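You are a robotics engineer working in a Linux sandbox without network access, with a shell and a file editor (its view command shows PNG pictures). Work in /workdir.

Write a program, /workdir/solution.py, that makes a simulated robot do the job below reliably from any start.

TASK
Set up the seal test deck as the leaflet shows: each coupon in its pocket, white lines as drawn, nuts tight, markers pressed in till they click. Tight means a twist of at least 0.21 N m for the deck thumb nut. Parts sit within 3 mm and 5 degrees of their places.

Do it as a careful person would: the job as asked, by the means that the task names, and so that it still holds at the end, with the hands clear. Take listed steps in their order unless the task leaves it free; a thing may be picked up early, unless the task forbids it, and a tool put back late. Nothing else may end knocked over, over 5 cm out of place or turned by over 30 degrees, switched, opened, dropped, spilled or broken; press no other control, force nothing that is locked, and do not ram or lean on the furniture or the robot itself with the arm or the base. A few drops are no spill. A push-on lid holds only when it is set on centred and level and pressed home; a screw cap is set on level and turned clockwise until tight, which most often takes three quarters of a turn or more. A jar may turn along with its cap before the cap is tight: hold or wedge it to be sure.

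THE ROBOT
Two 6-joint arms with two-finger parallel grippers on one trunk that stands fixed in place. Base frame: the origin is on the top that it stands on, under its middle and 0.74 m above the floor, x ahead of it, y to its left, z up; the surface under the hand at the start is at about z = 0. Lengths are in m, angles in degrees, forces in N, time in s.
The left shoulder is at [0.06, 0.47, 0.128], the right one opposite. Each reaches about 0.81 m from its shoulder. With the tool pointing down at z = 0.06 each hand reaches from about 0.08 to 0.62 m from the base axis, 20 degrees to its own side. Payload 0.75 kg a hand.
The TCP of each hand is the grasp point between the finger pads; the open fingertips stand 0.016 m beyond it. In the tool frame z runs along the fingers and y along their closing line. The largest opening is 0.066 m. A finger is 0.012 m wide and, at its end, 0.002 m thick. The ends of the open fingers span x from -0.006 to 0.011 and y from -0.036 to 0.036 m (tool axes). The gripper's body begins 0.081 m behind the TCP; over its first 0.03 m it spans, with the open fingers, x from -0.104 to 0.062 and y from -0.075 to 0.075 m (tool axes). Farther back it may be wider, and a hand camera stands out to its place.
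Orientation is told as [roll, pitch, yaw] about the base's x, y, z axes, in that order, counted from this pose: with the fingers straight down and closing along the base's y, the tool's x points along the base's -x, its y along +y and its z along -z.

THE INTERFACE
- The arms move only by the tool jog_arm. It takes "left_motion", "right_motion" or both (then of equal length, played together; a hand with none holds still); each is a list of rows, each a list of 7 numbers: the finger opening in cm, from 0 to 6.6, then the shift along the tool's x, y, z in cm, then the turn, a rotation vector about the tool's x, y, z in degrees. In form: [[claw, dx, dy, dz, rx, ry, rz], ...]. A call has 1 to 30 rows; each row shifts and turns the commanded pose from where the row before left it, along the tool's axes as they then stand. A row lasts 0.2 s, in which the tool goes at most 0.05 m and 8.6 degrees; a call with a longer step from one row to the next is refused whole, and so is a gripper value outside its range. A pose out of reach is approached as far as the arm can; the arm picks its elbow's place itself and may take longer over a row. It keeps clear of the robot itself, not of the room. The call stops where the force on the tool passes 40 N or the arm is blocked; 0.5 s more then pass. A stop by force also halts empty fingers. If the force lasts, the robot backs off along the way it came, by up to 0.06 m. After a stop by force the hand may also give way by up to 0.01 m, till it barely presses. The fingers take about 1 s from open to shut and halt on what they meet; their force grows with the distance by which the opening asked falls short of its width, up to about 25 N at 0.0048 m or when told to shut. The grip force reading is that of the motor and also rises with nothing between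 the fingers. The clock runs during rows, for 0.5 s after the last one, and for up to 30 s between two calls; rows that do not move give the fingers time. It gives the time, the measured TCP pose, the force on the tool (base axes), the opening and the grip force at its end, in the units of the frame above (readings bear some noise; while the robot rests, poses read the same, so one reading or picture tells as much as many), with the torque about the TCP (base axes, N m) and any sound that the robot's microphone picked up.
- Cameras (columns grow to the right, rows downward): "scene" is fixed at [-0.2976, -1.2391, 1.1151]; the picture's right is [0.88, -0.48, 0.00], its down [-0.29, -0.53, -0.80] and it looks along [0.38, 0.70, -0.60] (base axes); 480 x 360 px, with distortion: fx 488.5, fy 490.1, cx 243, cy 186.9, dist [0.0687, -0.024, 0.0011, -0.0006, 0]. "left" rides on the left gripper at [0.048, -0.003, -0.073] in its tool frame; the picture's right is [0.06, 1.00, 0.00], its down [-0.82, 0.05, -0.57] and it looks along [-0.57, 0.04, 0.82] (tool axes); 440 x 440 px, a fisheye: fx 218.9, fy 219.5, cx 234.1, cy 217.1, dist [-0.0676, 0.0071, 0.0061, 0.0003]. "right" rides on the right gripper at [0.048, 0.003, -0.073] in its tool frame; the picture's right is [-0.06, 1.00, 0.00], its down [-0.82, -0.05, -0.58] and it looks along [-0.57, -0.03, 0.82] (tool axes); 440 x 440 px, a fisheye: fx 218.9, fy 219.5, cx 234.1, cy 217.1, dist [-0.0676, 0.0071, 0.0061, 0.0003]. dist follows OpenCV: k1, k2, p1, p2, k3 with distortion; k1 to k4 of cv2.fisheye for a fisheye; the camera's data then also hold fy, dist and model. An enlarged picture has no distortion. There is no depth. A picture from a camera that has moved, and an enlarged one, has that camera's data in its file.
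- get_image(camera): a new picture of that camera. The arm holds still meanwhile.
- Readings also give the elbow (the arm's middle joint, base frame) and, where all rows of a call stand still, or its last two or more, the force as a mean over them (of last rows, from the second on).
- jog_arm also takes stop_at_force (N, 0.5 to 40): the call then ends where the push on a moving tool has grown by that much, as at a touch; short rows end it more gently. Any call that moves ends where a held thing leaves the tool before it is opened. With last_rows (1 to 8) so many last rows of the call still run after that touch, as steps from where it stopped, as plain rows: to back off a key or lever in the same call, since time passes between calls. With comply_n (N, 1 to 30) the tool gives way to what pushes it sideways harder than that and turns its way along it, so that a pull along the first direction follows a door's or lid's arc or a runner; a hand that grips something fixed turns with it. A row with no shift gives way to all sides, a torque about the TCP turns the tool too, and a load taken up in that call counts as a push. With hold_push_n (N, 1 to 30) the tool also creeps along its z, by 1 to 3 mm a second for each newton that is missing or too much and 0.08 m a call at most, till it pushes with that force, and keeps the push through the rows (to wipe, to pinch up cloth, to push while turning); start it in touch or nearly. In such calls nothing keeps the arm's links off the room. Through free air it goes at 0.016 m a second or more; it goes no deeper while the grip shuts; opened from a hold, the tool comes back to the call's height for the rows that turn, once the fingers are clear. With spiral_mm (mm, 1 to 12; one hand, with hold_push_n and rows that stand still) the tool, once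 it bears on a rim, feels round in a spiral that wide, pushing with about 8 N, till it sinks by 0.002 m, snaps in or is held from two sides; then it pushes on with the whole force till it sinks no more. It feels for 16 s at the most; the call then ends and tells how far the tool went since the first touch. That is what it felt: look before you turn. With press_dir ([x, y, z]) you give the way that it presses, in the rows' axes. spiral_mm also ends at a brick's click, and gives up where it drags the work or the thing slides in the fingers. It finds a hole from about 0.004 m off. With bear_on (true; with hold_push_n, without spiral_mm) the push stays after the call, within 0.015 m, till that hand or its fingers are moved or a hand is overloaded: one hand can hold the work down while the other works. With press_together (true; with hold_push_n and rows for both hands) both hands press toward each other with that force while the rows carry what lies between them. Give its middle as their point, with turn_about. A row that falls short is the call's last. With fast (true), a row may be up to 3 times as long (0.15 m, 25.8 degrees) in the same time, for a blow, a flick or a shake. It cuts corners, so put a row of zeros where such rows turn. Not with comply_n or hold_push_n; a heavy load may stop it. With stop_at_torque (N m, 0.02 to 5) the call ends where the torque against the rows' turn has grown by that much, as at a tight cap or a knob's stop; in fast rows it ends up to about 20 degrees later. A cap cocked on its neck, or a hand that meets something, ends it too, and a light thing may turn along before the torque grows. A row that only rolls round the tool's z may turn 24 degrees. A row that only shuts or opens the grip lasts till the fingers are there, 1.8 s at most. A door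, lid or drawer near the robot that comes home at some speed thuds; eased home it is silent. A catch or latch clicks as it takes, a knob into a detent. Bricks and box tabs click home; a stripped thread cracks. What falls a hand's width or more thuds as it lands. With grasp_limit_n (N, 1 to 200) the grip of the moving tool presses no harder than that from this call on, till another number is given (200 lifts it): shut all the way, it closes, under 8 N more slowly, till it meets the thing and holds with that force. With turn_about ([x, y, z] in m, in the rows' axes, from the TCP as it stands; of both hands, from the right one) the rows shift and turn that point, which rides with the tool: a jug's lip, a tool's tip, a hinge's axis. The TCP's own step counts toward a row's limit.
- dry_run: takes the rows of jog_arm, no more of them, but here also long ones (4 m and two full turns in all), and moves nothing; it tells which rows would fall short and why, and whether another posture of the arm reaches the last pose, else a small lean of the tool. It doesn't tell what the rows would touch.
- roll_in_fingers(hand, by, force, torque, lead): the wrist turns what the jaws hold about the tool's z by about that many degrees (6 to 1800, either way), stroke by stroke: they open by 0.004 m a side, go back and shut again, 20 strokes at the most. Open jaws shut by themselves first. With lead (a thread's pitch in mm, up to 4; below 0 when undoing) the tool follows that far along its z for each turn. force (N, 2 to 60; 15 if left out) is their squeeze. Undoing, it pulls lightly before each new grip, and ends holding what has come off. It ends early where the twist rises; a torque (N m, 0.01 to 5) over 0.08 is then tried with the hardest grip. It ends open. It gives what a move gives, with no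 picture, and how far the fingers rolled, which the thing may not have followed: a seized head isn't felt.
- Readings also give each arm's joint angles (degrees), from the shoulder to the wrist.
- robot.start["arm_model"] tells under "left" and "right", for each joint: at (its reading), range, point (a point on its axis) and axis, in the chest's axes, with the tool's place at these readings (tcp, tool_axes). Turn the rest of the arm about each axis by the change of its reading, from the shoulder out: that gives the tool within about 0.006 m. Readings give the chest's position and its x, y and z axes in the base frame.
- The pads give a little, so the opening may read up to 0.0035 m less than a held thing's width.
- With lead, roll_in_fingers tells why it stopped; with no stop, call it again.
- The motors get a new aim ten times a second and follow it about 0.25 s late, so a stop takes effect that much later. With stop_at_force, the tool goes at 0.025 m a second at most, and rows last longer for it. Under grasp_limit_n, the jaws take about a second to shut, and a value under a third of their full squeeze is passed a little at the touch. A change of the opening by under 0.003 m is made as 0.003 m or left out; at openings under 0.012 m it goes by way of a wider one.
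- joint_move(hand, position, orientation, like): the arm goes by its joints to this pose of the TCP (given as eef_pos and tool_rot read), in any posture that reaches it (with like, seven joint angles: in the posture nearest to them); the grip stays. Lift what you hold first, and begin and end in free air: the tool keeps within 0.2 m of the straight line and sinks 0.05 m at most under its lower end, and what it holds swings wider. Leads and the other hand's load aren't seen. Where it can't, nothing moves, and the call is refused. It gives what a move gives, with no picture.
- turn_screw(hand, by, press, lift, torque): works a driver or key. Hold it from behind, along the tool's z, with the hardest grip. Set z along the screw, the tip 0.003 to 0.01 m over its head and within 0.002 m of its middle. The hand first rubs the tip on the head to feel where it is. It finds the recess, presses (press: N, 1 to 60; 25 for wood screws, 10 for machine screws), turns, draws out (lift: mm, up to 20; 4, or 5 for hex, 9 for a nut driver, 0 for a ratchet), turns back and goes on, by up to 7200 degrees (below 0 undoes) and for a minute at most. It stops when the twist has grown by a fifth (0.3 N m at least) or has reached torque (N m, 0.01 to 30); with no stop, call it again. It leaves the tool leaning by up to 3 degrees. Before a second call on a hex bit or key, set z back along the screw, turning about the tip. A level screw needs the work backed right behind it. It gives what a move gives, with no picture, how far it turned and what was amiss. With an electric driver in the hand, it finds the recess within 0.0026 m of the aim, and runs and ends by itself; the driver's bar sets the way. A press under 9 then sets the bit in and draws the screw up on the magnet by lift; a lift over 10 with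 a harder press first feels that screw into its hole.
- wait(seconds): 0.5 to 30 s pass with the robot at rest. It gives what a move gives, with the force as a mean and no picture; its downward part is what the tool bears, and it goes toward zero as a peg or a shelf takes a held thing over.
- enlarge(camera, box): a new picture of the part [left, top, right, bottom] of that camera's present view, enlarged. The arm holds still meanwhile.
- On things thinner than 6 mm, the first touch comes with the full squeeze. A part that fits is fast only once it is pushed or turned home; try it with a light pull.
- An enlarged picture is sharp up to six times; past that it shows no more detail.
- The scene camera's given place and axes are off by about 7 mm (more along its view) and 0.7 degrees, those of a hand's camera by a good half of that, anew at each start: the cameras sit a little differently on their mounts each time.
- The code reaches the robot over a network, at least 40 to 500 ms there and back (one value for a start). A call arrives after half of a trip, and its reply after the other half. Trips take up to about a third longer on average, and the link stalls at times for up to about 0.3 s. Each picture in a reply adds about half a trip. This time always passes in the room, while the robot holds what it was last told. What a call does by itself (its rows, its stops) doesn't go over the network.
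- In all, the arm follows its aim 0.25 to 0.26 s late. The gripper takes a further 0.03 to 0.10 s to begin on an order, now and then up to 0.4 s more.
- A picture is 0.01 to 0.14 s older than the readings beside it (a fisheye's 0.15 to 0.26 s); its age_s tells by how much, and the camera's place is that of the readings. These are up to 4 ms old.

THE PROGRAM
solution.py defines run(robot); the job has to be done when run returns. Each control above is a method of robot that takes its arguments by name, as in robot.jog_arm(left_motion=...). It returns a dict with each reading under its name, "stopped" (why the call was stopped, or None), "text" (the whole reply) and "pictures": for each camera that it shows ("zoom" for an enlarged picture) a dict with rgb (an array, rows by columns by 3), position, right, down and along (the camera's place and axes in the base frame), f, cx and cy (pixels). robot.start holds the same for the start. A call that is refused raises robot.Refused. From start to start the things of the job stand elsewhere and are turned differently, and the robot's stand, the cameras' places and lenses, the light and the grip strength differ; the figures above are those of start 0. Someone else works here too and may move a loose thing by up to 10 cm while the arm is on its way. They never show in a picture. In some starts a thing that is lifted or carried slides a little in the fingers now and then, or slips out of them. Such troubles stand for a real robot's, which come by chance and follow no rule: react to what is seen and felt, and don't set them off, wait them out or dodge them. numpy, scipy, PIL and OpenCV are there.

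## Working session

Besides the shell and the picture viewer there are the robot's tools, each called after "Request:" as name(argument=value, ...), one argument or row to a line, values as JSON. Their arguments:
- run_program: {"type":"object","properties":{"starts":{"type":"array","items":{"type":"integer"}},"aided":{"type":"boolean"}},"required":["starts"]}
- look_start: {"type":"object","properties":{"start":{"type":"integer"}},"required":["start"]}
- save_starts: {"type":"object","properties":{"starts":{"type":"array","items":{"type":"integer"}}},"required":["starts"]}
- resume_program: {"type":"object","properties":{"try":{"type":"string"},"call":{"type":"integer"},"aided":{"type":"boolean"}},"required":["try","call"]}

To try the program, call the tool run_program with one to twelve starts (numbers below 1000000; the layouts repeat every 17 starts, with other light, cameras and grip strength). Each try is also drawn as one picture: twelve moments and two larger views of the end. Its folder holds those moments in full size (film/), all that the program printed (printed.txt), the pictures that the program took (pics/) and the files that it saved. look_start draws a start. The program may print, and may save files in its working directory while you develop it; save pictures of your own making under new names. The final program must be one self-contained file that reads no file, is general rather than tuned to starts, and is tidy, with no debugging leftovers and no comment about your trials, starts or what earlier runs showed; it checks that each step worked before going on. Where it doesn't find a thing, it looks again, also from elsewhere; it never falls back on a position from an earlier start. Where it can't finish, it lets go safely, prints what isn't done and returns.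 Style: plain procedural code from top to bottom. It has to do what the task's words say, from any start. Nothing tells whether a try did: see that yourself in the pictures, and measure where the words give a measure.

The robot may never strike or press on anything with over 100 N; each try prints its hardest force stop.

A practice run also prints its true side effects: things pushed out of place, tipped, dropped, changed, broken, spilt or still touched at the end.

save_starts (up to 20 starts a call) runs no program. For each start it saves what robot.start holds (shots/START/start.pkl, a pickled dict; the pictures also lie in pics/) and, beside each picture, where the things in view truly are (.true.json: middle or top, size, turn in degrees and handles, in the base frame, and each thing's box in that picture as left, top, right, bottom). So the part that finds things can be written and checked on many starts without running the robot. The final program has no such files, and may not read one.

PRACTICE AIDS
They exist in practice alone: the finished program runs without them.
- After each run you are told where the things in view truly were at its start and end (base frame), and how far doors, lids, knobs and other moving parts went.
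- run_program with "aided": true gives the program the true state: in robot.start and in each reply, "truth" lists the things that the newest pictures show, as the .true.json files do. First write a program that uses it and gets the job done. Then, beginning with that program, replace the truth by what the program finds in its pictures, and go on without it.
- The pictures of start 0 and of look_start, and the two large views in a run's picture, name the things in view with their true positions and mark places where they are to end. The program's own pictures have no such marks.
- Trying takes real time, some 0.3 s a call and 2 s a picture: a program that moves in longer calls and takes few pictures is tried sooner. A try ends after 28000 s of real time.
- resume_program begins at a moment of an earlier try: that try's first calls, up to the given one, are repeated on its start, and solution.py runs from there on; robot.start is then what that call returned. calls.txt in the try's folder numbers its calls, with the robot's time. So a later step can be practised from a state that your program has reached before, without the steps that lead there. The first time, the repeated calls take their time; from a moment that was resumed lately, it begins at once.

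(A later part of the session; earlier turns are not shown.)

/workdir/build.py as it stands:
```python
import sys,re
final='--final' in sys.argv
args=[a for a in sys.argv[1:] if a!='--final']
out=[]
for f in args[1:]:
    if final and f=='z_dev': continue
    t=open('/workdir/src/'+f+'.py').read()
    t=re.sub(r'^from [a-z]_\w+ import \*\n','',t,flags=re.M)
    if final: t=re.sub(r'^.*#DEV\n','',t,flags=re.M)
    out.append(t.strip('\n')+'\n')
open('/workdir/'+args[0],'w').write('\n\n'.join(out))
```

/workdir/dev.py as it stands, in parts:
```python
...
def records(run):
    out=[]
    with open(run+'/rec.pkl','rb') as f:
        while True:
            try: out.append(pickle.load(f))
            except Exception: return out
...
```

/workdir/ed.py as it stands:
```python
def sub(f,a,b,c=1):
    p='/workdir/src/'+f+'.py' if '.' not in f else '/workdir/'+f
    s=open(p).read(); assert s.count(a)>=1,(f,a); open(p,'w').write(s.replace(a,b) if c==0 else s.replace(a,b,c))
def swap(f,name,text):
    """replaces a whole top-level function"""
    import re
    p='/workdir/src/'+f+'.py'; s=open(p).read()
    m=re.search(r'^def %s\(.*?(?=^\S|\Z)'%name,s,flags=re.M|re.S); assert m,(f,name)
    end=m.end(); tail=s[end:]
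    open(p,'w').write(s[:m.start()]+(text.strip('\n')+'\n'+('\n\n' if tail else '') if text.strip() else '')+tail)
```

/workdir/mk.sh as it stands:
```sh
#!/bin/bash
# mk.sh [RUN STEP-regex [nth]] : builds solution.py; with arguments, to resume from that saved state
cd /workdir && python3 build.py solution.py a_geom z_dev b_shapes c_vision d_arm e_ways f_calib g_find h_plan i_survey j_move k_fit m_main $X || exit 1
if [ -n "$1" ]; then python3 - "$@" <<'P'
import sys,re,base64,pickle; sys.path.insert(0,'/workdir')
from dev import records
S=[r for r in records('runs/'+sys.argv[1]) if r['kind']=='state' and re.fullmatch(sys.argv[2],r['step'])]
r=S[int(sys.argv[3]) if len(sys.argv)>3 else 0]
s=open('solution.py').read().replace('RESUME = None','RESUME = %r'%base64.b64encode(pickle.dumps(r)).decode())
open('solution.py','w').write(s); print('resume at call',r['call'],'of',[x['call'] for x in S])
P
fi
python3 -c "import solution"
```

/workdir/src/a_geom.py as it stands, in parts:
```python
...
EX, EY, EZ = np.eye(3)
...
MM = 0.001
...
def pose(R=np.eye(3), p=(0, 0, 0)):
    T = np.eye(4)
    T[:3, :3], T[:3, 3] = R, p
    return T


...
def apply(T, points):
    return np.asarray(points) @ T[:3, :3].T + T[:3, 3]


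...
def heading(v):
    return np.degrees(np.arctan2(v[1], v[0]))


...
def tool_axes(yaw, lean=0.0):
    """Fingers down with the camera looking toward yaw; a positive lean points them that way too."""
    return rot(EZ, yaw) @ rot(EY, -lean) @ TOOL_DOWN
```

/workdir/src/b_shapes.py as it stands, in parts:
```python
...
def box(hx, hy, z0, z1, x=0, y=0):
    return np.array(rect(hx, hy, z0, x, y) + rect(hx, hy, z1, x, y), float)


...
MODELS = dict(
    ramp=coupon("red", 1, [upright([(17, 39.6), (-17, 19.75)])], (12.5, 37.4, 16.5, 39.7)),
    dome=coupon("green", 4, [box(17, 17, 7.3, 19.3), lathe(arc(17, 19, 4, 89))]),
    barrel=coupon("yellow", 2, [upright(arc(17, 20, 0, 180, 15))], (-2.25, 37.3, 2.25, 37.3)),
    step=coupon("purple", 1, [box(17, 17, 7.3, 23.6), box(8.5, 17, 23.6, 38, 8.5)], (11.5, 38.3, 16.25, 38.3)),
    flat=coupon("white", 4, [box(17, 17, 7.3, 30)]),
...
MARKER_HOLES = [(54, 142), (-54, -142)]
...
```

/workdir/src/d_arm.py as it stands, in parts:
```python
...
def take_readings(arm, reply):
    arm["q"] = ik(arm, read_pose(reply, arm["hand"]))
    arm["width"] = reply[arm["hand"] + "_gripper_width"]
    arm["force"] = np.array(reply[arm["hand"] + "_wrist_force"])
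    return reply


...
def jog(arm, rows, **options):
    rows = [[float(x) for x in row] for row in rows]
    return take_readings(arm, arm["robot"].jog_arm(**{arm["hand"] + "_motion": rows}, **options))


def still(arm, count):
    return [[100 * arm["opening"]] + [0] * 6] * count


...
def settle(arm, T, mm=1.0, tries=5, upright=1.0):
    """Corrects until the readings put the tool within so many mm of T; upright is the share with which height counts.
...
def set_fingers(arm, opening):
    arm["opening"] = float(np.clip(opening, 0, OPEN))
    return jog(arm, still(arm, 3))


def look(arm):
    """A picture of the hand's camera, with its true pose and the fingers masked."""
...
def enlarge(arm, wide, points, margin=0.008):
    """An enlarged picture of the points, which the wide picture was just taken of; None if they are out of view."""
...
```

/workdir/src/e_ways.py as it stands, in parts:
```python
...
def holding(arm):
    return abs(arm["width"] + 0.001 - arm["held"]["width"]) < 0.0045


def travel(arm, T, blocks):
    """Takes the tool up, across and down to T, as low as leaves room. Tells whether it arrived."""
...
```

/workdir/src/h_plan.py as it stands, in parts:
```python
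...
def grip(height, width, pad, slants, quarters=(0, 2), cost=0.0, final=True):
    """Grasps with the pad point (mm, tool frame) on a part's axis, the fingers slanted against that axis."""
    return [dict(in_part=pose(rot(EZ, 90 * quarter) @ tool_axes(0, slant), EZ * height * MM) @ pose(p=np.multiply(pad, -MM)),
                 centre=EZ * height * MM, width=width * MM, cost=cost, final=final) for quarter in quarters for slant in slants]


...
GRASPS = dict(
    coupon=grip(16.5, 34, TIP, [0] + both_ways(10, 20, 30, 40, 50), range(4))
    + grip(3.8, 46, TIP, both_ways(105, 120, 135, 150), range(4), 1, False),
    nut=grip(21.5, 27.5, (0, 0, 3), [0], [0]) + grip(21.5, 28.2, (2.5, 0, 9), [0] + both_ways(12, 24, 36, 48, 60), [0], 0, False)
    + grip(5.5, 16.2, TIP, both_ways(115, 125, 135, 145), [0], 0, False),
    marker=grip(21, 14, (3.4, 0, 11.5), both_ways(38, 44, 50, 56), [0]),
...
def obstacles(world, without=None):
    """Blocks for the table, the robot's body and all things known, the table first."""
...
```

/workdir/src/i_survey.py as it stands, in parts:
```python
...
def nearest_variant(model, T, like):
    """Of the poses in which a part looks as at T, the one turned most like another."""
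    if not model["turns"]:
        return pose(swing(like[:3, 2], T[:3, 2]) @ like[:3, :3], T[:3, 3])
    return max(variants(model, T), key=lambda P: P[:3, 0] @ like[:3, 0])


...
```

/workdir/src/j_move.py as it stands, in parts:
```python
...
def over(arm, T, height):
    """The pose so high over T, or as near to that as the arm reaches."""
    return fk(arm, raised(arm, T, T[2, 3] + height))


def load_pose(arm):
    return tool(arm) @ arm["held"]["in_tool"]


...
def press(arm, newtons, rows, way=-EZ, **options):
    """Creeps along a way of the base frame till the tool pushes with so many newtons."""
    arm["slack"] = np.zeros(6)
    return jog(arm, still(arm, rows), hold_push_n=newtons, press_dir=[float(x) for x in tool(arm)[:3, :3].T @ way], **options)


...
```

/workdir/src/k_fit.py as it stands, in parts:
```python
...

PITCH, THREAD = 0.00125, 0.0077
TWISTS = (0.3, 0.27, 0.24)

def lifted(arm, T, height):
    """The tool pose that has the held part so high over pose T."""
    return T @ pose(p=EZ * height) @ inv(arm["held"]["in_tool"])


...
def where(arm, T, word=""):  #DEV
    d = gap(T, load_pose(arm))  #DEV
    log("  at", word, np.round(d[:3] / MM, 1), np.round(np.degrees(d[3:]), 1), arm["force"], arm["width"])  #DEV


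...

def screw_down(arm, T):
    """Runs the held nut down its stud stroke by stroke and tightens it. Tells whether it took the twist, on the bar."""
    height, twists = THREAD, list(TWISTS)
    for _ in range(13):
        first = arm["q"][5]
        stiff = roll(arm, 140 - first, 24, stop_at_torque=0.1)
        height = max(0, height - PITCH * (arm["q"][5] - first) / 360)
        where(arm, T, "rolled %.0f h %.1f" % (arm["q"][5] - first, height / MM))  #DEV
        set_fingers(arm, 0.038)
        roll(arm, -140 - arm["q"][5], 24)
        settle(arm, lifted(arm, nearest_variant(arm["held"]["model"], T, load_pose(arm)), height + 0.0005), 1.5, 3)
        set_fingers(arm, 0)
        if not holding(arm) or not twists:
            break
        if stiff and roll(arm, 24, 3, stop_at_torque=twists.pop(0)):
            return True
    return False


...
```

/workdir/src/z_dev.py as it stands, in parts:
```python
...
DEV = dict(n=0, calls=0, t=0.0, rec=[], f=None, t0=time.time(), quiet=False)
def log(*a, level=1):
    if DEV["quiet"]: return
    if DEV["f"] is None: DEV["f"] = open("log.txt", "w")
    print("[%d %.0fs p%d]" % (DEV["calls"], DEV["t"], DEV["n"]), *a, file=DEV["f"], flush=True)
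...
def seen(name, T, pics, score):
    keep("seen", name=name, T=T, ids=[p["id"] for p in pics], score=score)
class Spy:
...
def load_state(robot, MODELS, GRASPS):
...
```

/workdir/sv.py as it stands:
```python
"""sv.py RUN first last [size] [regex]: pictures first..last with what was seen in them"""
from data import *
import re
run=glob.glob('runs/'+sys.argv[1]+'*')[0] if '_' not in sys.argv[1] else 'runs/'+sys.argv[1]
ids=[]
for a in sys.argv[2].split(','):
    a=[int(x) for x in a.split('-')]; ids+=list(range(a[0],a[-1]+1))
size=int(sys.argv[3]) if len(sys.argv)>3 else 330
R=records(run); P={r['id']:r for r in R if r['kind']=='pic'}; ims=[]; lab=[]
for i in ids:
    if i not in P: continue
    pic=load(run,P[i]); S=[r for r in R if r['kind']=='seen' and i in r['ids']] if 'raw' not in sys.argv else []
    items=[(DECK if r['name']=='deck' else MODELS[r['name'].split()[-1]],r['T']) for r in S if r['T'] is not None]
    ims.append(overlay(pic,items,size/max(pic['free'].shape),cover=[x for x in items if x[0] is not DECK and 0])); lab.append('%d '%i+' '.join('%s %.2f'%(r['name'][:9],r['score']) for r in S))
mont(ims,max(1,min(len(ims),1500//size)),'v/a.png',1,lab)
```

```bash
cd /workdir && W=400 ./lg 016_start36 0 9999 | tail -40
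```

```text
[378 0s p1] [{'name': 'deck thumb nut', 'centre': [0.383, 0.129, 0.044], 'size': [0.029, 0.029, 0.027], 'yaw': 107.0, 'tilt': 0, 'foot_top_z': [0.031, 0.058]}]
[385 821s p3] loose nut -138:0.08 -134:0.03/101 -131:0.09 -129:0.08/96 -125:0.05 [-1.8 1. -0.1] 0.0277 28.0
[410 854s p11] first 123:0.08 126:0.10/-159 129:0.12 132:0.12/-165 135:0.13 137:0.18/-171 141:0.20 144:0.19/-177 146:0.26 149:0.27/180 152:0.24 155:0.23/179 158:0.17 162:0.17/179 164:0.13 167:0.22/179 [-1.3 -0.2 0.9] 0.0276 27.6
[415 863s p11] air back -22:-0.03 -25:-0.04 -28:-0.05 [-0.7 0.3 -0.2] 0.0376 0.0
[419 869s p11] air -26:-0.03 -23:0.03 -20:0.03 -16:0.06 [ 0.9 -1.4 0.8] 0.0376 0.0
[426 878s p11] at dz 0.5 [-0.9 -1.5 1.2] [-0.4 0.1 63.1] [-1.3 1.7 0.6] 0.0277
[444 900s p17] tight -15:0.18 -14:0.22/179 -12:0.28 -10:0.28/178 -8:0.29 -6:0.28/177 -3:0.29 -2:0.24/177 0:0.22 3:0.20/176 4:0.22 7:0.16/176 [-1.4 0.6 0.9] 0.0278 28.3
[444 900s p17] at after [-1.5 -2.2 1.4] [-0. -0.1 39.9] [-1.4 0.6 0.9] 0.0278
[449 909s p17] air back -22:-0.06 -25:-0.05 -28:-0.04 [-0.7 0.7 -0.6] 0.0378 0.0
[453 916s p17] air -27:-0.01 -24:0.04 -20:0.08 -17:0.04 [ 0.3 -0.3 0.3] 0.0378 0.0
[459 924s p17] at dz 5.0 [-0.7 -1.8 5.6] [-0.7 0.1 63.7] [ 1.6 -3.4 -0.3] 0.0276
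[477 946s p23] tight -16:0.19 -14:0.13/176 -12:0.22 -10:0.21/176 -8:0.30 -6:0.31/175 -4:0.33 -2:0.30/175 -0:0.25 2:0.22/174 4:0.23 6:0.17/174 [-1.7 -0.6 0.4] 0.0281 27.9
[477 946s p23] at after [-2.4 -0.9 5.7] [-0.1 0.1 40.7] [-1.7 -0.6 0.4] 0.0281
[482 954s p23] air back -22:-0.04 -25:-0.03 -28:-0.03 [ 0.7 -1.2 0.3] 0.0381 0.0
[486 960s p23] air -26:0.09 -23:0.01 -20:0.03 -17:0.04 [-0.8 0.2 -1.1] 0.0381 0.0
[490 966s p23] at dz -3.0 [-1.3 -0.9 -4.3] [ 0. 0.3 63.4] [-2.8 1.5 -0.6] 0.0256
[508 988s p29] tight -15:0.13 -13:0.07/174 -11:0.16 -9:0.20/174 -7:0.26 -5:0.27/174 -3:0.23 -2:0.30/174 1:0.22 3:0.21/173 5:0.21 7:0.13/173 [-0.2 -1.6 2.7] 0.0251 28.3
[508 988s p29] at after [-1.6 -2. -6.6] [ 0.1 0.1 39.8] [-0.2 -1.6 2.7] 0.0251
[513 996s p29] air back -22:-0.10 -26:-0.03 -29:-0.02 [0. 0.5 0.7] 0.0381 0.0
[517 1003s p29] air -26:0.06 -23:0.06 -20:0.00 -17:0.06 [0.9 0.2 0.1] 0.0381 0.0
[524 1013s p29] at dz 8.0 [-1.2 -1. 9.2] [-0.3 -0.1 64.1] [-1.5 2. 0.8] 0.0278
[542 1035s p35] tight -16:0.18 -14:0.17/173 -12:0.10 -10:0.20/173 -8:0.26 -6:0.29/173 -4:0.30 -2:0.30/172 -0:0.29 1:0.24/172 4:0.23 6:0.25/172 [-1. 0.4 -0.7] 0.0281 28.1
[542 1035s p35] at after [-2.2 -1.3 9.5] [ 0.2 0.1 40.8] [-1. 0.4 -0.7] 0.0281
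```

```bash
cd /workdir && python3 - <<'P'
from ed import *
sub('h_plan','grip(21.5, 27.5, (0, 0, 3), [0], [0])','grip(21.5, 28.2, (0, 0, 6.5), [0], [0])')
sub('k_fit','''PITCH, THREAD = 0.00125, 0.0077
TWISTS = (0.3, 0.27, 0.24)''','''PITCH, THREAD, TIGHT = 0.00125, 0.0077, 0.21''')
swap('k_fit','roll','''
def roll(arm, wrist, **options):
    """Rolls the tool round its z till the last joint has this angle; clockwise raises it. Tells whether it was stopped."""
    count = int(abs(wrist - arm["q"][5]) / 24) + 1
    stopped = jog(arm, [[100 * arm["opening"], 0, 0, 0, 0, 0, (wrist - arm["q"][5]) / count]] * count, **options)["stopped"]
    if stopped:
        arm["slack"] = np.zeros(6)
    return bool(stopped)


def twists(arm, count):
    """Rolls on clockwise in small steps, and gives the torque against each."""
    rows = [[100 * arm["opening"], 0, 0, 0, 0, 0, 3]] + still(arm, 2)
    return np.array([jog(arm, rows)[arm["hand"] + "_moment"][2] for _ in range(count)])


def regrip(arm, T, height, wrist, aside=0.0):
    """Opens round the nut, rolls the wrist back and grips again, so far aside of the tool's axis. Tells whether it holds."""
    set_fingers(arm, 0.042)
    roll(arm, wrist)
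    T = nearest_variant(arm["held"]["model"], T, load_pose(arm))
    settle(arm, lifted(arm, T, height) @ pose(p=-EX * aside), 1.3, 5, 0.4)
    set_fingers(arm, 0)
    where(arm, T, "regrip")  #DEV
    return holding(arm)


def tighten(arm, T, height):
    """Turns the nut till the fingers slip, several times over. Gives the greatest twist, less the wrist's own friction."""
    set_fingers(arm, 0.042)
    roll(arm, -40)
    friction, best = twists(arm, 7)[2:].mean(), 0
    for k in range(7):
        if not regrip(arm, T, height, -20, 0.002):
            break
        m = twists(arm, 12)  #DEV
        log("twist", round(friction, 3), m.tolist(), arm["width"])  #DEV
        best = max(best, np.convolve(m, np.ones(3) / 3).max() - friction)
        if best < 0.09 or k >= 2 and best > TIGHT + 0.03:
            break
    return best
''')
swap('k_fit','screw_down','''
def screw_down(arm, T):
    """Runs the held nut down its stud stroke by stroke and tightens it. Tells whether it took the twist, on the bar."""
    height = THREAD
    for _ in range(12):
        first = arm["q"][5]
        stiff = roll(arm, 140, stop_at_torque=0.1)
        height = max(0, height - PITCH * (arm["q"][5] - first) / 360)
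        where(arm, T, "rolled %.0f h %.1f" % (arm["q"][5] - first, height / MM))  #DEV
        twist = tighten(arm, T, height) if stiff else 0
        if twist > 0.09:
            return twist > TIGHT
        if not regrip(arm, T, height, -140):
            break
    return False
''')
P
./mk.sh 013_start36 "nut"; python3 - <<'P'
from dev import *
for run in ('011_start34','011_start35','013_start36','013_start37'):
    R=records('runs/'+run)
    for h in ('left','right'):
        f=[r['reply'][h+'_gripper_force'] for r in R if r['kind']=='call' and r['name']=='jog_arm' and r['reply'][h+'_gripper_force']>10]
        print(run,h,np.percentile(f,[10,50,90]) if f else None)
P
```

```text
resume at call 356 of [356, 400, 417, 421, 437, 441, 471, 475, 485, 490, 491, 492, 493, 494]
011_start34 left [30.5 31.  31.3]
011_start34 right [30.6 31.  31.3]
011_start35 left [26.6  27.   27.43]
011_start35 right [26.6 26.9 27.2]
013_start36 left [27.6 28.  28.4]
013_start36 right [27.6  27.9  28.38]
013_start37 left [27.6  27.95 28.43]
013_start37 right [27.7 28.  28.3]
```

Request:
resume_program(
  try="013_start36",
  call=356,
  aided=true,
)

```text
start 36: the program ran to its end; ended at 1274 s after 314 calls; force stops 0; side effects: none; picture: runs/017_start36/film.png
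truly, at the start (base frame, m): deck plate middle [0.375, -0.013, 0.021], turned -94.0 degrees; ramp coupon middle [0.489, 0.375, 0.028], turned 64.0 degrees; dome coupon middle [0.38, -0.334, 0.026], turned -90.0 degrees; barrel coupon middle [0.36, 0.289, 0.027], turned -90.0 degrees; step coupon middle [0.449, -0.336, 0.027], turned 19.0 degrees; groove coupon middle [0.205, -0.236, 0.018], turned -170.0 degrees; flat coupon middle [0.343, 0.4, 0.023], turned 164.0 degrees; ridge coupon middle [0.299, -0.273, 0.027], turned -43.0 degrees; cone coupon middle [0.528, 0.268, 0.023], turned -101.0 degrees; clamp bar middle [0.37, -0.409, 0.043], turned 0.0 degrees; deck thumb nut middle [0.207, 0.157, 0.014], turned -123.0 degrees; tracking marker middle [0.266, 0.259, 0.016], turned 43.0 degrees; deck thumb nut middle [0.139, 0.184, 0.014], turned -23.0 degrees; tracking marker middle [0.414, 0.445, 0.008], turned 112.0 degrees; deck leaflet middle [0.622, -0.028, 0.133], turned -88.0 degrees; coupon board middle [0.37, 0.299, 0.011], turned -90.0 degrees
truly, at the end (base frame, m): deck plate middle [0.375, -0.013, 0.021], turned -94.0 degrees; ramp coupon middle [0.416, 0.071, 0.032], turned -94.0 degrees; dome coupon middle [0.411, 0.013, 0.03], turned -94.0 degrees; barrel coupon middle [0.407, -0.044, 0.031], turned -95.0 degrees; step coupon middle [0.403, -0.102, 0.031], turned -4.0 degrees; groove coupon middle [0.348, 0.076, 0.03], turned 86.0 degrees; flat coupon middle [0.344, 0.018, 0.027], turned 86.0 degrees; ridge coupon middle [0.34, -0.039, 0.031], turned -4.0 degrees; cone coupon middle [0.335, -0.097, 0.031], turned 176.0 degrees; clamp bar middle [0.375, -0.012, 0.047], turned -94.0 degrees; deck thumb nut middle [0.386, 0.128, 0.043], turned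 -158.0 degrees; tracking marker middle [0.475, 0.159, 0.012], turned 21.0 degrees; deck thumb nut middle [0.364, -0.155, 0.043], turned 73.0 degrees; tracking marker middle [0.414, 0.445, 0.008], turned 112.0 degrees; yellow hose plug middle [0.282, 0.492, 0.015], turned -178.0 degrees; red hose plug middle [0.316, 0.492, 0.015], turned 0.0 degrees
Not done: marker
```

```bash
cd /workdir && W=200 ./lg 017_start36 0 9999 "twist|===|seated|hold|deck|marker|>|press|spiral|over|down|shut|rolled" | tail -75
```

```text
[356 0s p0] === nut left final 0.0 lean 2 grasp 0
[369 696s p2] shut 0.0276
[373 701s p4] hold 0.78 [-0.3 0.1 -0.1] [-0.1 0.5 0. ] w 0.0276 [(0.74), (0.6), (0.75), (0.36), (0.36), (0.75), (0.74)]
[373 701s p4] deck 0.47 [-0.2 -0.2 -0.1] [0.1 0.2 0. ]
[376 707s p4] at over [-0.4 0.4 13. ] [ 0.3 0.1 -0. ] [ 2.2 -2.1 -0.9] 0.0276
[377 709s p4] at down [-0.1 -1.1 8.1] [-0.2 -0. 0.2] [-0.1 -0.5 7.4] 0.0276
[378 711s p4] at rolled 91 h 7.4 [-0.4 -1.3 7.6] [ -0.6 -0.9 -91.3] [-0.2 -0.9 2.2] 0.0276
[384 723s p4] at rolled 280 h 6.4 [-1.4 -0.6 6.6] [ 0.5 0.4 -92.2] [-2.2 2.6 0.6] 0.0279
[393 739s p4] at rolled 279 h 5.4 [-1.6 -0.3 4.9] [ 0.5 0.2 -92.8] [ 1.7 -1. -1.1] 0.0279
[397 751s p4] at rolled 278 h 4.5 [-0.8 -0.6 7. ] [ 0.4 -0.1 -91.8] [ 0.5 -0.9 -1. ] 0.0277
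[402 765s p4] at rolled 278 h 3.5 [-0.3 -0.7 4.5] [ 0.3 -0.2 -91.5] [-1.6 1.2 -0.1] 0.0278
[406 776s p4] at rolled 278 h 2.5 [-1.5 -0.7 3.3] [ 0.3 0.2 -91.8] [-0.7 0.8 -0.7] 0.0277
[411 788s p4] at rolled 279 h 1.6 [-1.2 -0.6 2.2] [ 0.5 0.2 -92.1] [-3.7 3.1 0.2] 0.0279
[415 799s p4] at rolled 278 h 0.6 [ 0.4 -0.7 2. ] [ 0.4 -0.1 -91.7] [-0.3 -0.5 0.7] 0.0281
[419 809s p4] > jog_arm ['stopped in row 8 (left hand): the torque grew by the amount asked; the commanded pose is now the measured one']
[419 809s p4] at rolled 136 h 0.1 [-0.3 -0.8 2. ] [ 1.2 -0.2 50.7] [ 0.8 -0.2 0.7] 0.0282
[444 844s p4] twist 0.04 [0.17, 0.25, 0.33, 0.25, 0.26, 0.21, 0.17, 0.17, 0.28, 0.38, 0.39, 0.42] 0.0279
[459 866s p4] twist 0.04 [0.14, 0.17, 0.32, 0.3, 0.26, 0.24, 0.22, 0.15, 0.22, 0.32, 0.41, 0.32] 0.0278
[475 889s p4] twist 0.04 [0.12, 0.17, 0.25, 0.35, 0.28, 0.28, 0.21, 0.19, 0.19, 0.29, 0.33, 0.3] 0.0279
[480 894s p6] deck 0.64 [-0.8 -0.3 0.9] [-0.1 0.6 -0. ]
[480 894s p6] seated? nut [-0.5 0.2 0. ] along -0.2 across 0.5 turn 1.4
[480 894s p6] === nut left relay 2.6 lean 7 grasp 2
[481 894s p6] === nut left relay 2.7 lean 5 grasp 1
[491 915s p8] shut 0.0278
[495 923s p10] hold 0.64 [ 0.1 0.1 -0.2] [-0.1 -0.1 0. ] w 0.0278 [(0.6), (0.38), (0.6), (0.4), (0.16), (0.59), (0.6)]
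[498 929s p10] set down [ 0.8 -1.8 1.1] [-0.2 -0.9 0.5]
[501 935s p10] === nut right final 0.0 lean 0 grasp 20
[518 966s p12] shut 0.0279
[523 978s p14] hold 0.71 [-0. 0.2 0.2] [-0.1 0.6 -0. ] w 0.0279 [(0.67), (0.68), (0.68), (0.29), (0.15), (0.68), (0.68)]
[523 978s p14] deck 0.56 [0. 0.7 1.2] [0.3 0. 0.2]
[530 989s p14] at over [ 0.4 -1.2 14. ] [-0.2 0.1 -0.2] [ 0.3 0.7 -1.8] 0.0279
[531 991s p14] at down [ 1.7 1.2 11.4] [ 0.5 -0.4 0.1] [0.2 0.5 0.5] 0.0279
[532 1008s p14] > jog_arm ['the right tool went since the first touch: [-0.0022, -0.001, -0.0045]']
[532 1008s p14] at spiral [0. 0.6 6.2] [ 1.3 -0.7 1.4] [ 1.6 0.7 11.3] 0.0278
[533 1012s p14] at rolled 183 h 7.1 [0.3 1.7 4.9] [ -1.5 -5.6 178.5] [2.3 3.9 0.5] 0.0276
[539 1026s p14] at rolled 277 h 6.1 [-0.1 1.4 5.9] [ 0.8 -2. 180. ] [-0.8 0.1 -0.8] 0.0279
[544 1038s p14] at rolled 279 h 5.1 [-0.1 1.1 4.7] [ 0.8 -2.3 179.7] [ 0.9 3.6 -0.3] 0.0279
[549 1051s p14] at rolled 278 h 4.2 [-0.1 1.4 5. ] [ 0.8 -2.3 180. ] [-1.9 -2.4 0.7] 0.0277
[556 1064s p14] at rolled 279 h 3.2 [-0.5 0.1 1.8] [ 1.2 -2.2 179.1] [ 0.1 0.7 -0.2] 0.0276
[561 1076s p14] at rolled 278 h 2.2 [-0.1 1.7 2.5] [ 0.9 -2.6 179.3] [1.1 0.8 0.7] 0.0277
[565 1088s p14] at rolled 279 h 1.3 [-0.4 0.9 2.7] [ 0.9 -2.3 179.4] [-0.2 -0.7 -0.2] 0.0278
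[574 1108s p14] at rolled 278 h 0.3 [-0.4 0.4 0.7] [ 1.3 -2. 179.3] [-0.4 -0.2 0.3] 0.0281
[579 1117s p14] > jog_arm ['stopped in row 5 (right hand): the torque grew by the amount asked; the commanded pose is now the measured one']
[579 1117s p14] at rolled 55 h 0.1 [-0.3 -0.1 1.2] [-0.5 0.3 43. ] [0.1 0. 1.3] 0.0278
[604 1152s p14] twist 0.036 [0.11, 0.12, 0.14, 0.2, 0.25, 0.3, 0.24, 0.33, 0.26, 0.23, 0.16, 0.15] 0.0279
[619 1174s p14] twist 0.036 [0.25, 0.28, 0.25, 0.18, 0.18, 0.11, 0.27, 0.28, 0.33, 0.26, 0.23, 0.17] 0.0281
[637 1199s p14] twist 0.036 [0.22, 0.32, 0.26, 0.19, 0.19, 0.18, 0.2, 0.32, 0.28, 0.31, 0.3, 0.24] 0.0281
[642 1205s p16] deck 0.66 [0.1 0.9 0.6] [0.2 0.2 0.1]
[642 1205s p16] seated? nut [-0.6 -0.1 1.1] along -1.3 across 0.2 turn 2.6
[642 1205s p16] === marker left final 5.9 lean 30 grasp 6
[647 1214s p18] inspect marker 0.78 ([0.4, -0.3, 2.3], 'turned 0.3 tilt 86.6')
[656 1229s p18] shut 0.0127
[657 1231s p18] line up marker 2.0
[660 1236s p20] hold 0.48 [ 0.5 0.2 -1. ] [ 0.1 3.4 -0.1] w 0.0127 [(0.44), (0.44), (0.44), (0.23), (0.23), (0.44), (0.45)]
[660 1236s p20] deck 0.59 [-0.7 1.2 1.6] [ 0.2 -0.5 0.4]
[661 1240s p20] at over [ 0.2 0.5 10.7] [ 0.1 -0.2 -0. ] [ 0.7 -0.6 1.3] 0.0127
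[662 1242s p20] at down [0.3 0. 5.1] [-0.3 -0.1 -0.1] [-1.4 1.9 5. ] 0.0127
[663 1259s p20] > jog_arm ['the left tool went since the first touch: [0.002, 0.0045, -0.0003]']
[663 1259s p20] at spiral [2.5 3.9 5.2] [-1.1 0.1 1.8] [ 4. -0.7 5.5] 0.0126
[664 1262s p20] at press [2.5 3.5 5.1] [-2.2 -0.7 1.2] [-3.8 5.9 18.2] 0.0126
[665 1263s p20] > jog_arm ["left hand out of reach, approached as far as the arm can: row 1 (row 1: the arm can't take that pose from this posture; short by 0.0 m and 3.0 degrees)"]
[669 1267s p22] inspect marker 0.26 ([-70.0, 3.7, 4.9], 'turned 83.6 tilt 83.6')
[669 1267s p22] deck 0.6 [-0.8 -1.8 1.1] [-0.1 0.2 0.2]
```

```bash
cd /workdir && python3 sv.py 017_start36 17-22 480
```

```text
(no output)
```

View /workdir/v/a.png

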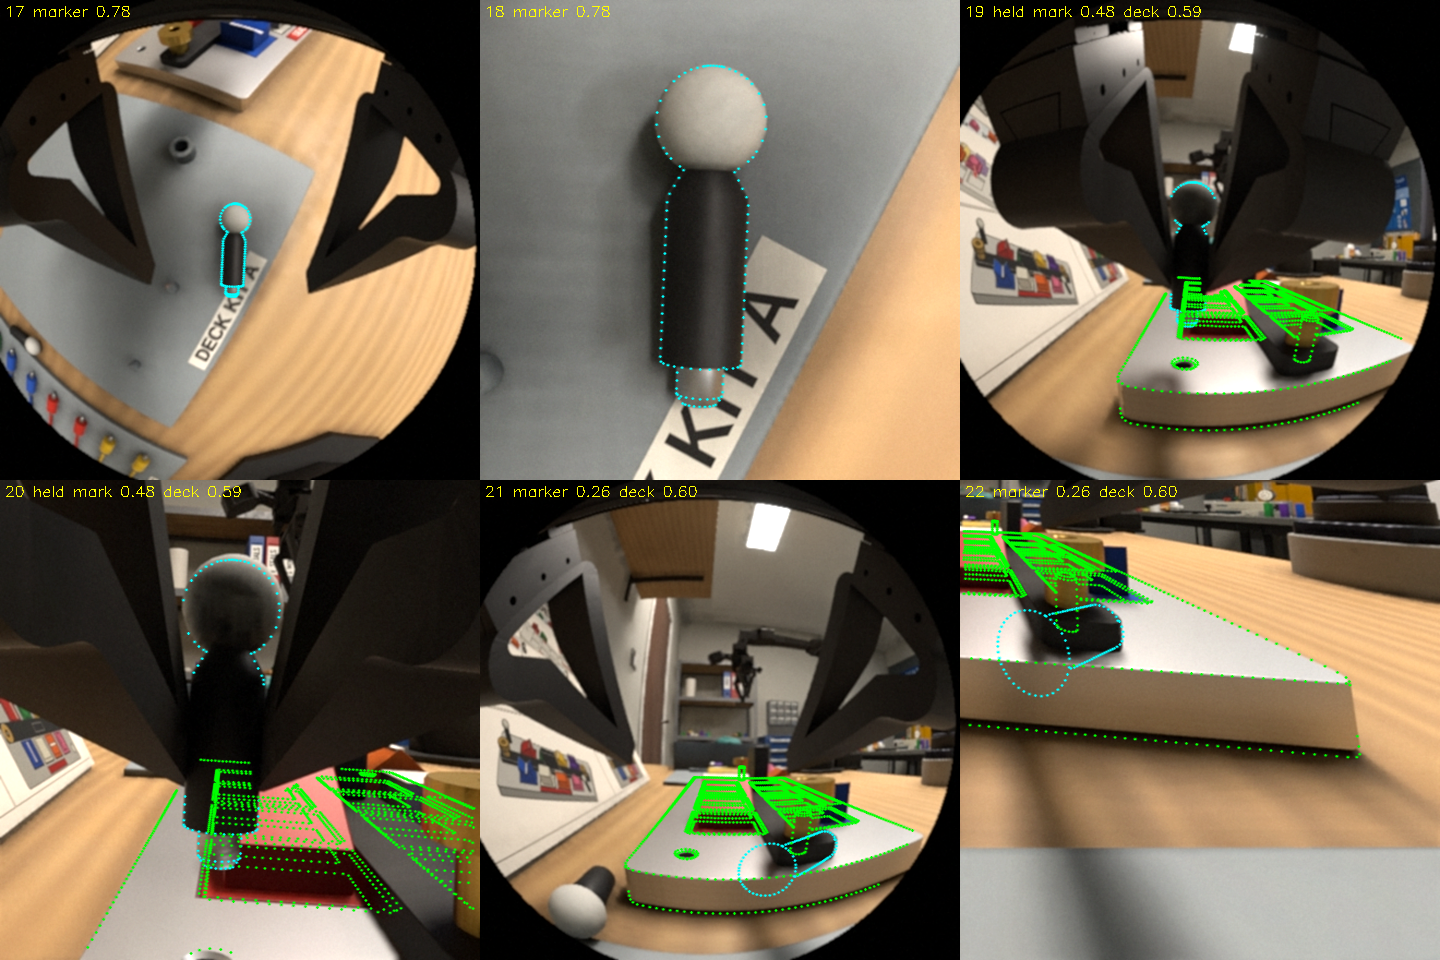

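```bash
cd /workdir && cat > src/x_try.py <<'P'
def truth(arm, names=("tracking marker", "deck plate")):
    r = arm["robot"].get_image(camera=arm["hand"])
    return [t for t in r.get("truth", []) if t["name"] in names and t["centre"][2] > 0.02]


def run(robot):
    robot = Spy(robot)
    world, arms = load_state(robot, MODELS, GRASPS)
    arm, other = arms["left"], arms["right"]
    for a in arms.values():
        take_readings(a, robot.start)
    hole = apply(world["deck"], np.r_[MARKER_HOLES[0], 18] * MM)
    log(truth(arm), np.round(load_pose(arm), 4).tolist(), hole)
    spot = hole + box(8, 8, 0, 12) * MM
    def both(a):
        wide = look(a)
        z = enlarge(a, wide, spot)
        seen("held marker", load_pose(arm), [z], 0)
        seen("deck", world["deck"], [z], 0)
        return wide
    both(arm)
    T = pose(tool_axes(heading(hole - [0.25, -0.0, 0]), 20), [0.27, 0.03, 0.13])
    travel(other, T, obstacles(world))
    wide = both(other)
    z = enlarge(other, wide, hole + box(12, 12, 0, 60) * MM)
    seen("held marker", load_pose(arm), [z], 0)
    seen("deck", world["deck"], [z], 0)
    r = press(arm, 25, 10)
    log(truth(arm), arm["force"])
    both(arm)
    both(other)
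P
X=x_try ./mk.sh 017_start36 "marker held"
```

```text
resume at call 657 of [657]
```

Request:
resume_program(
  try="017_start36",
  call=662,
  aided=true,
)

```text
start 36: the program ran to its end; ended at 1255 s after 13 calls; force stops 0; side effects: deck marker0 is still touched; picture: runs/018_start36/film.png
truly, at the start (base frame, m): deck plate middle [0.375, -0.013, 0.021], turned -94.0 degrees; ramp coupon middle [0.489, 0.375, 0.028], turned 64.0 degrees; dome coupon middle [0.38, -0.334, 0.026], turned -90.0 degrees; barrel coupon middle [0.36, 0.289, 0.027], turned -90.0 degrees; step coupon middle [0.449, -0.336, 0.027], turned 19.0 degrees; groove coupon middle [0.205, -0.236, 0.018], turned -170.0 degrees; flat coupon middle [0.343, 0.4, 0.023], turned 164.0 degrees; ridge coupon middle [0.299, -0.273, 0.027], turned -43.0 degrees; cone coupon middle [0.528, 0.268, 0.023], turned -101.0 degrees; clamp bar middle [0.37, -0.409, 0.043], turned 0.0 degrees; deck thumb nut middle [0.207, 0.157, 0.014], turned -123.0 degrees; tracking marker middle [0.266, 0.259, 0.016], turned 43.0 degrees; deck thumb nut middle [0.139, 0.184, 0.014], turned -23.0 degrees; tracking marker middle [0.414, 0.445, 0.008], turned 112.0 degrees; deck leaflet middle [0.622, -0.028, 0.133], turned -88.0 degrees; coupon board middle [0.37, 0.299, 0.011], turned -90.0 degrees
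truly, at the end (base frame, m): deck plate middle [0.375, -0.013, 0.021], turned -94.0 degrees; ramp coupon middle [0.416, 0.071, 0.032], turned -94.0 degrees; dome coupon middle [0.411, 0.013, 0.03], turned -94.0 degrees; barrel coupon middle [0.407, -0.044, 0.031], turned -95.0 degrees; step coupon middle [0.403, -0.102, 0.031], turned -4.0 degrees; groove coupon middle [0.348, 0.076, 0.03], turned 86.0 degrees; flat coupon middle [0.344, 0.018, 0.027], turned 86.0 degrees; ridge coupon middle [0.34, -0.039, 0.031], turned -4.0 degrees; cone coupon middle [0.335, -0.097, 0.031], turned 176.0 degrees; clamp bar middle [0.375, -0.012, 0.047], turned -94.0 degrees; deck thumb nut middle [0.386, 0.128, 0.043], turned -158.0 degrees; tracking marker middle [0.44, 0.125, 0.042], turned 76.0 degrees; deck thumb nut middle [0.364, -0.155, 0.043], turned 73.0 degrees; tracking marker middle [0.414, 0.445, 0.008], turned 112.0 degrees; coupon board middle [0.37, 0.299, 0.011], turned -90.0 degrees; deck leaflet middle [0.622, -0.028, 0.133], turned -88.0 degrees
```

```bash
cd /workdir && W=600 ./lg 018_start36 0 9999 | tail; python3 sv.py 018_start36 3-6,9,11 480 raw
```

```text
[658 0s p1] [{'name': 'deck plate', 'centre': [0.375, -0.013, 0.021], 'size': [0.33, 0.156, 0.041], 'yaw': -94.0, 'tilt': 0, 'foot_top_z': [0.0, 0.041]}, {'name': 'tracking marker', 'centre': [0.439, 0.13, 0.049], 'size': [0.019, 0.019, 0.058], 'yaw': 72.0, 'tilt': 3, 'foot_top_z': [0.019, 0.079]}] [[-0.0881, 0.9961, -0.0072, 0.436], [-0.9943, -0.0875, 0.0608, 0.123], [0.06, 0.0125, 0.9981, 0.0207], [0.0, 0.0, 0.0, 1.0]] [0.43781643 0.12244159 0.02 ]
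[665 1252s p6] > jog_arm ['heard: snap']
[666 1252s p7] [{'name': 'deck plate', 'centre': [0.375, -0.013, 0.021], 'size': [0.33, 0.156, 0.041], 'yaw': -94.0, 'tilt': 0, 'foot_top_z': [0.0, 0.041]}, {'name': 'tracking marker', 'centre': [0.44, 0.125, 0.042], 'size': [0.019, 0.019, 0.058], 'yaw': 75.0, 'tilt': 1, 'foot_top_z': [0.013, 0.071]}] [-10.5 9.2 24.1]
```

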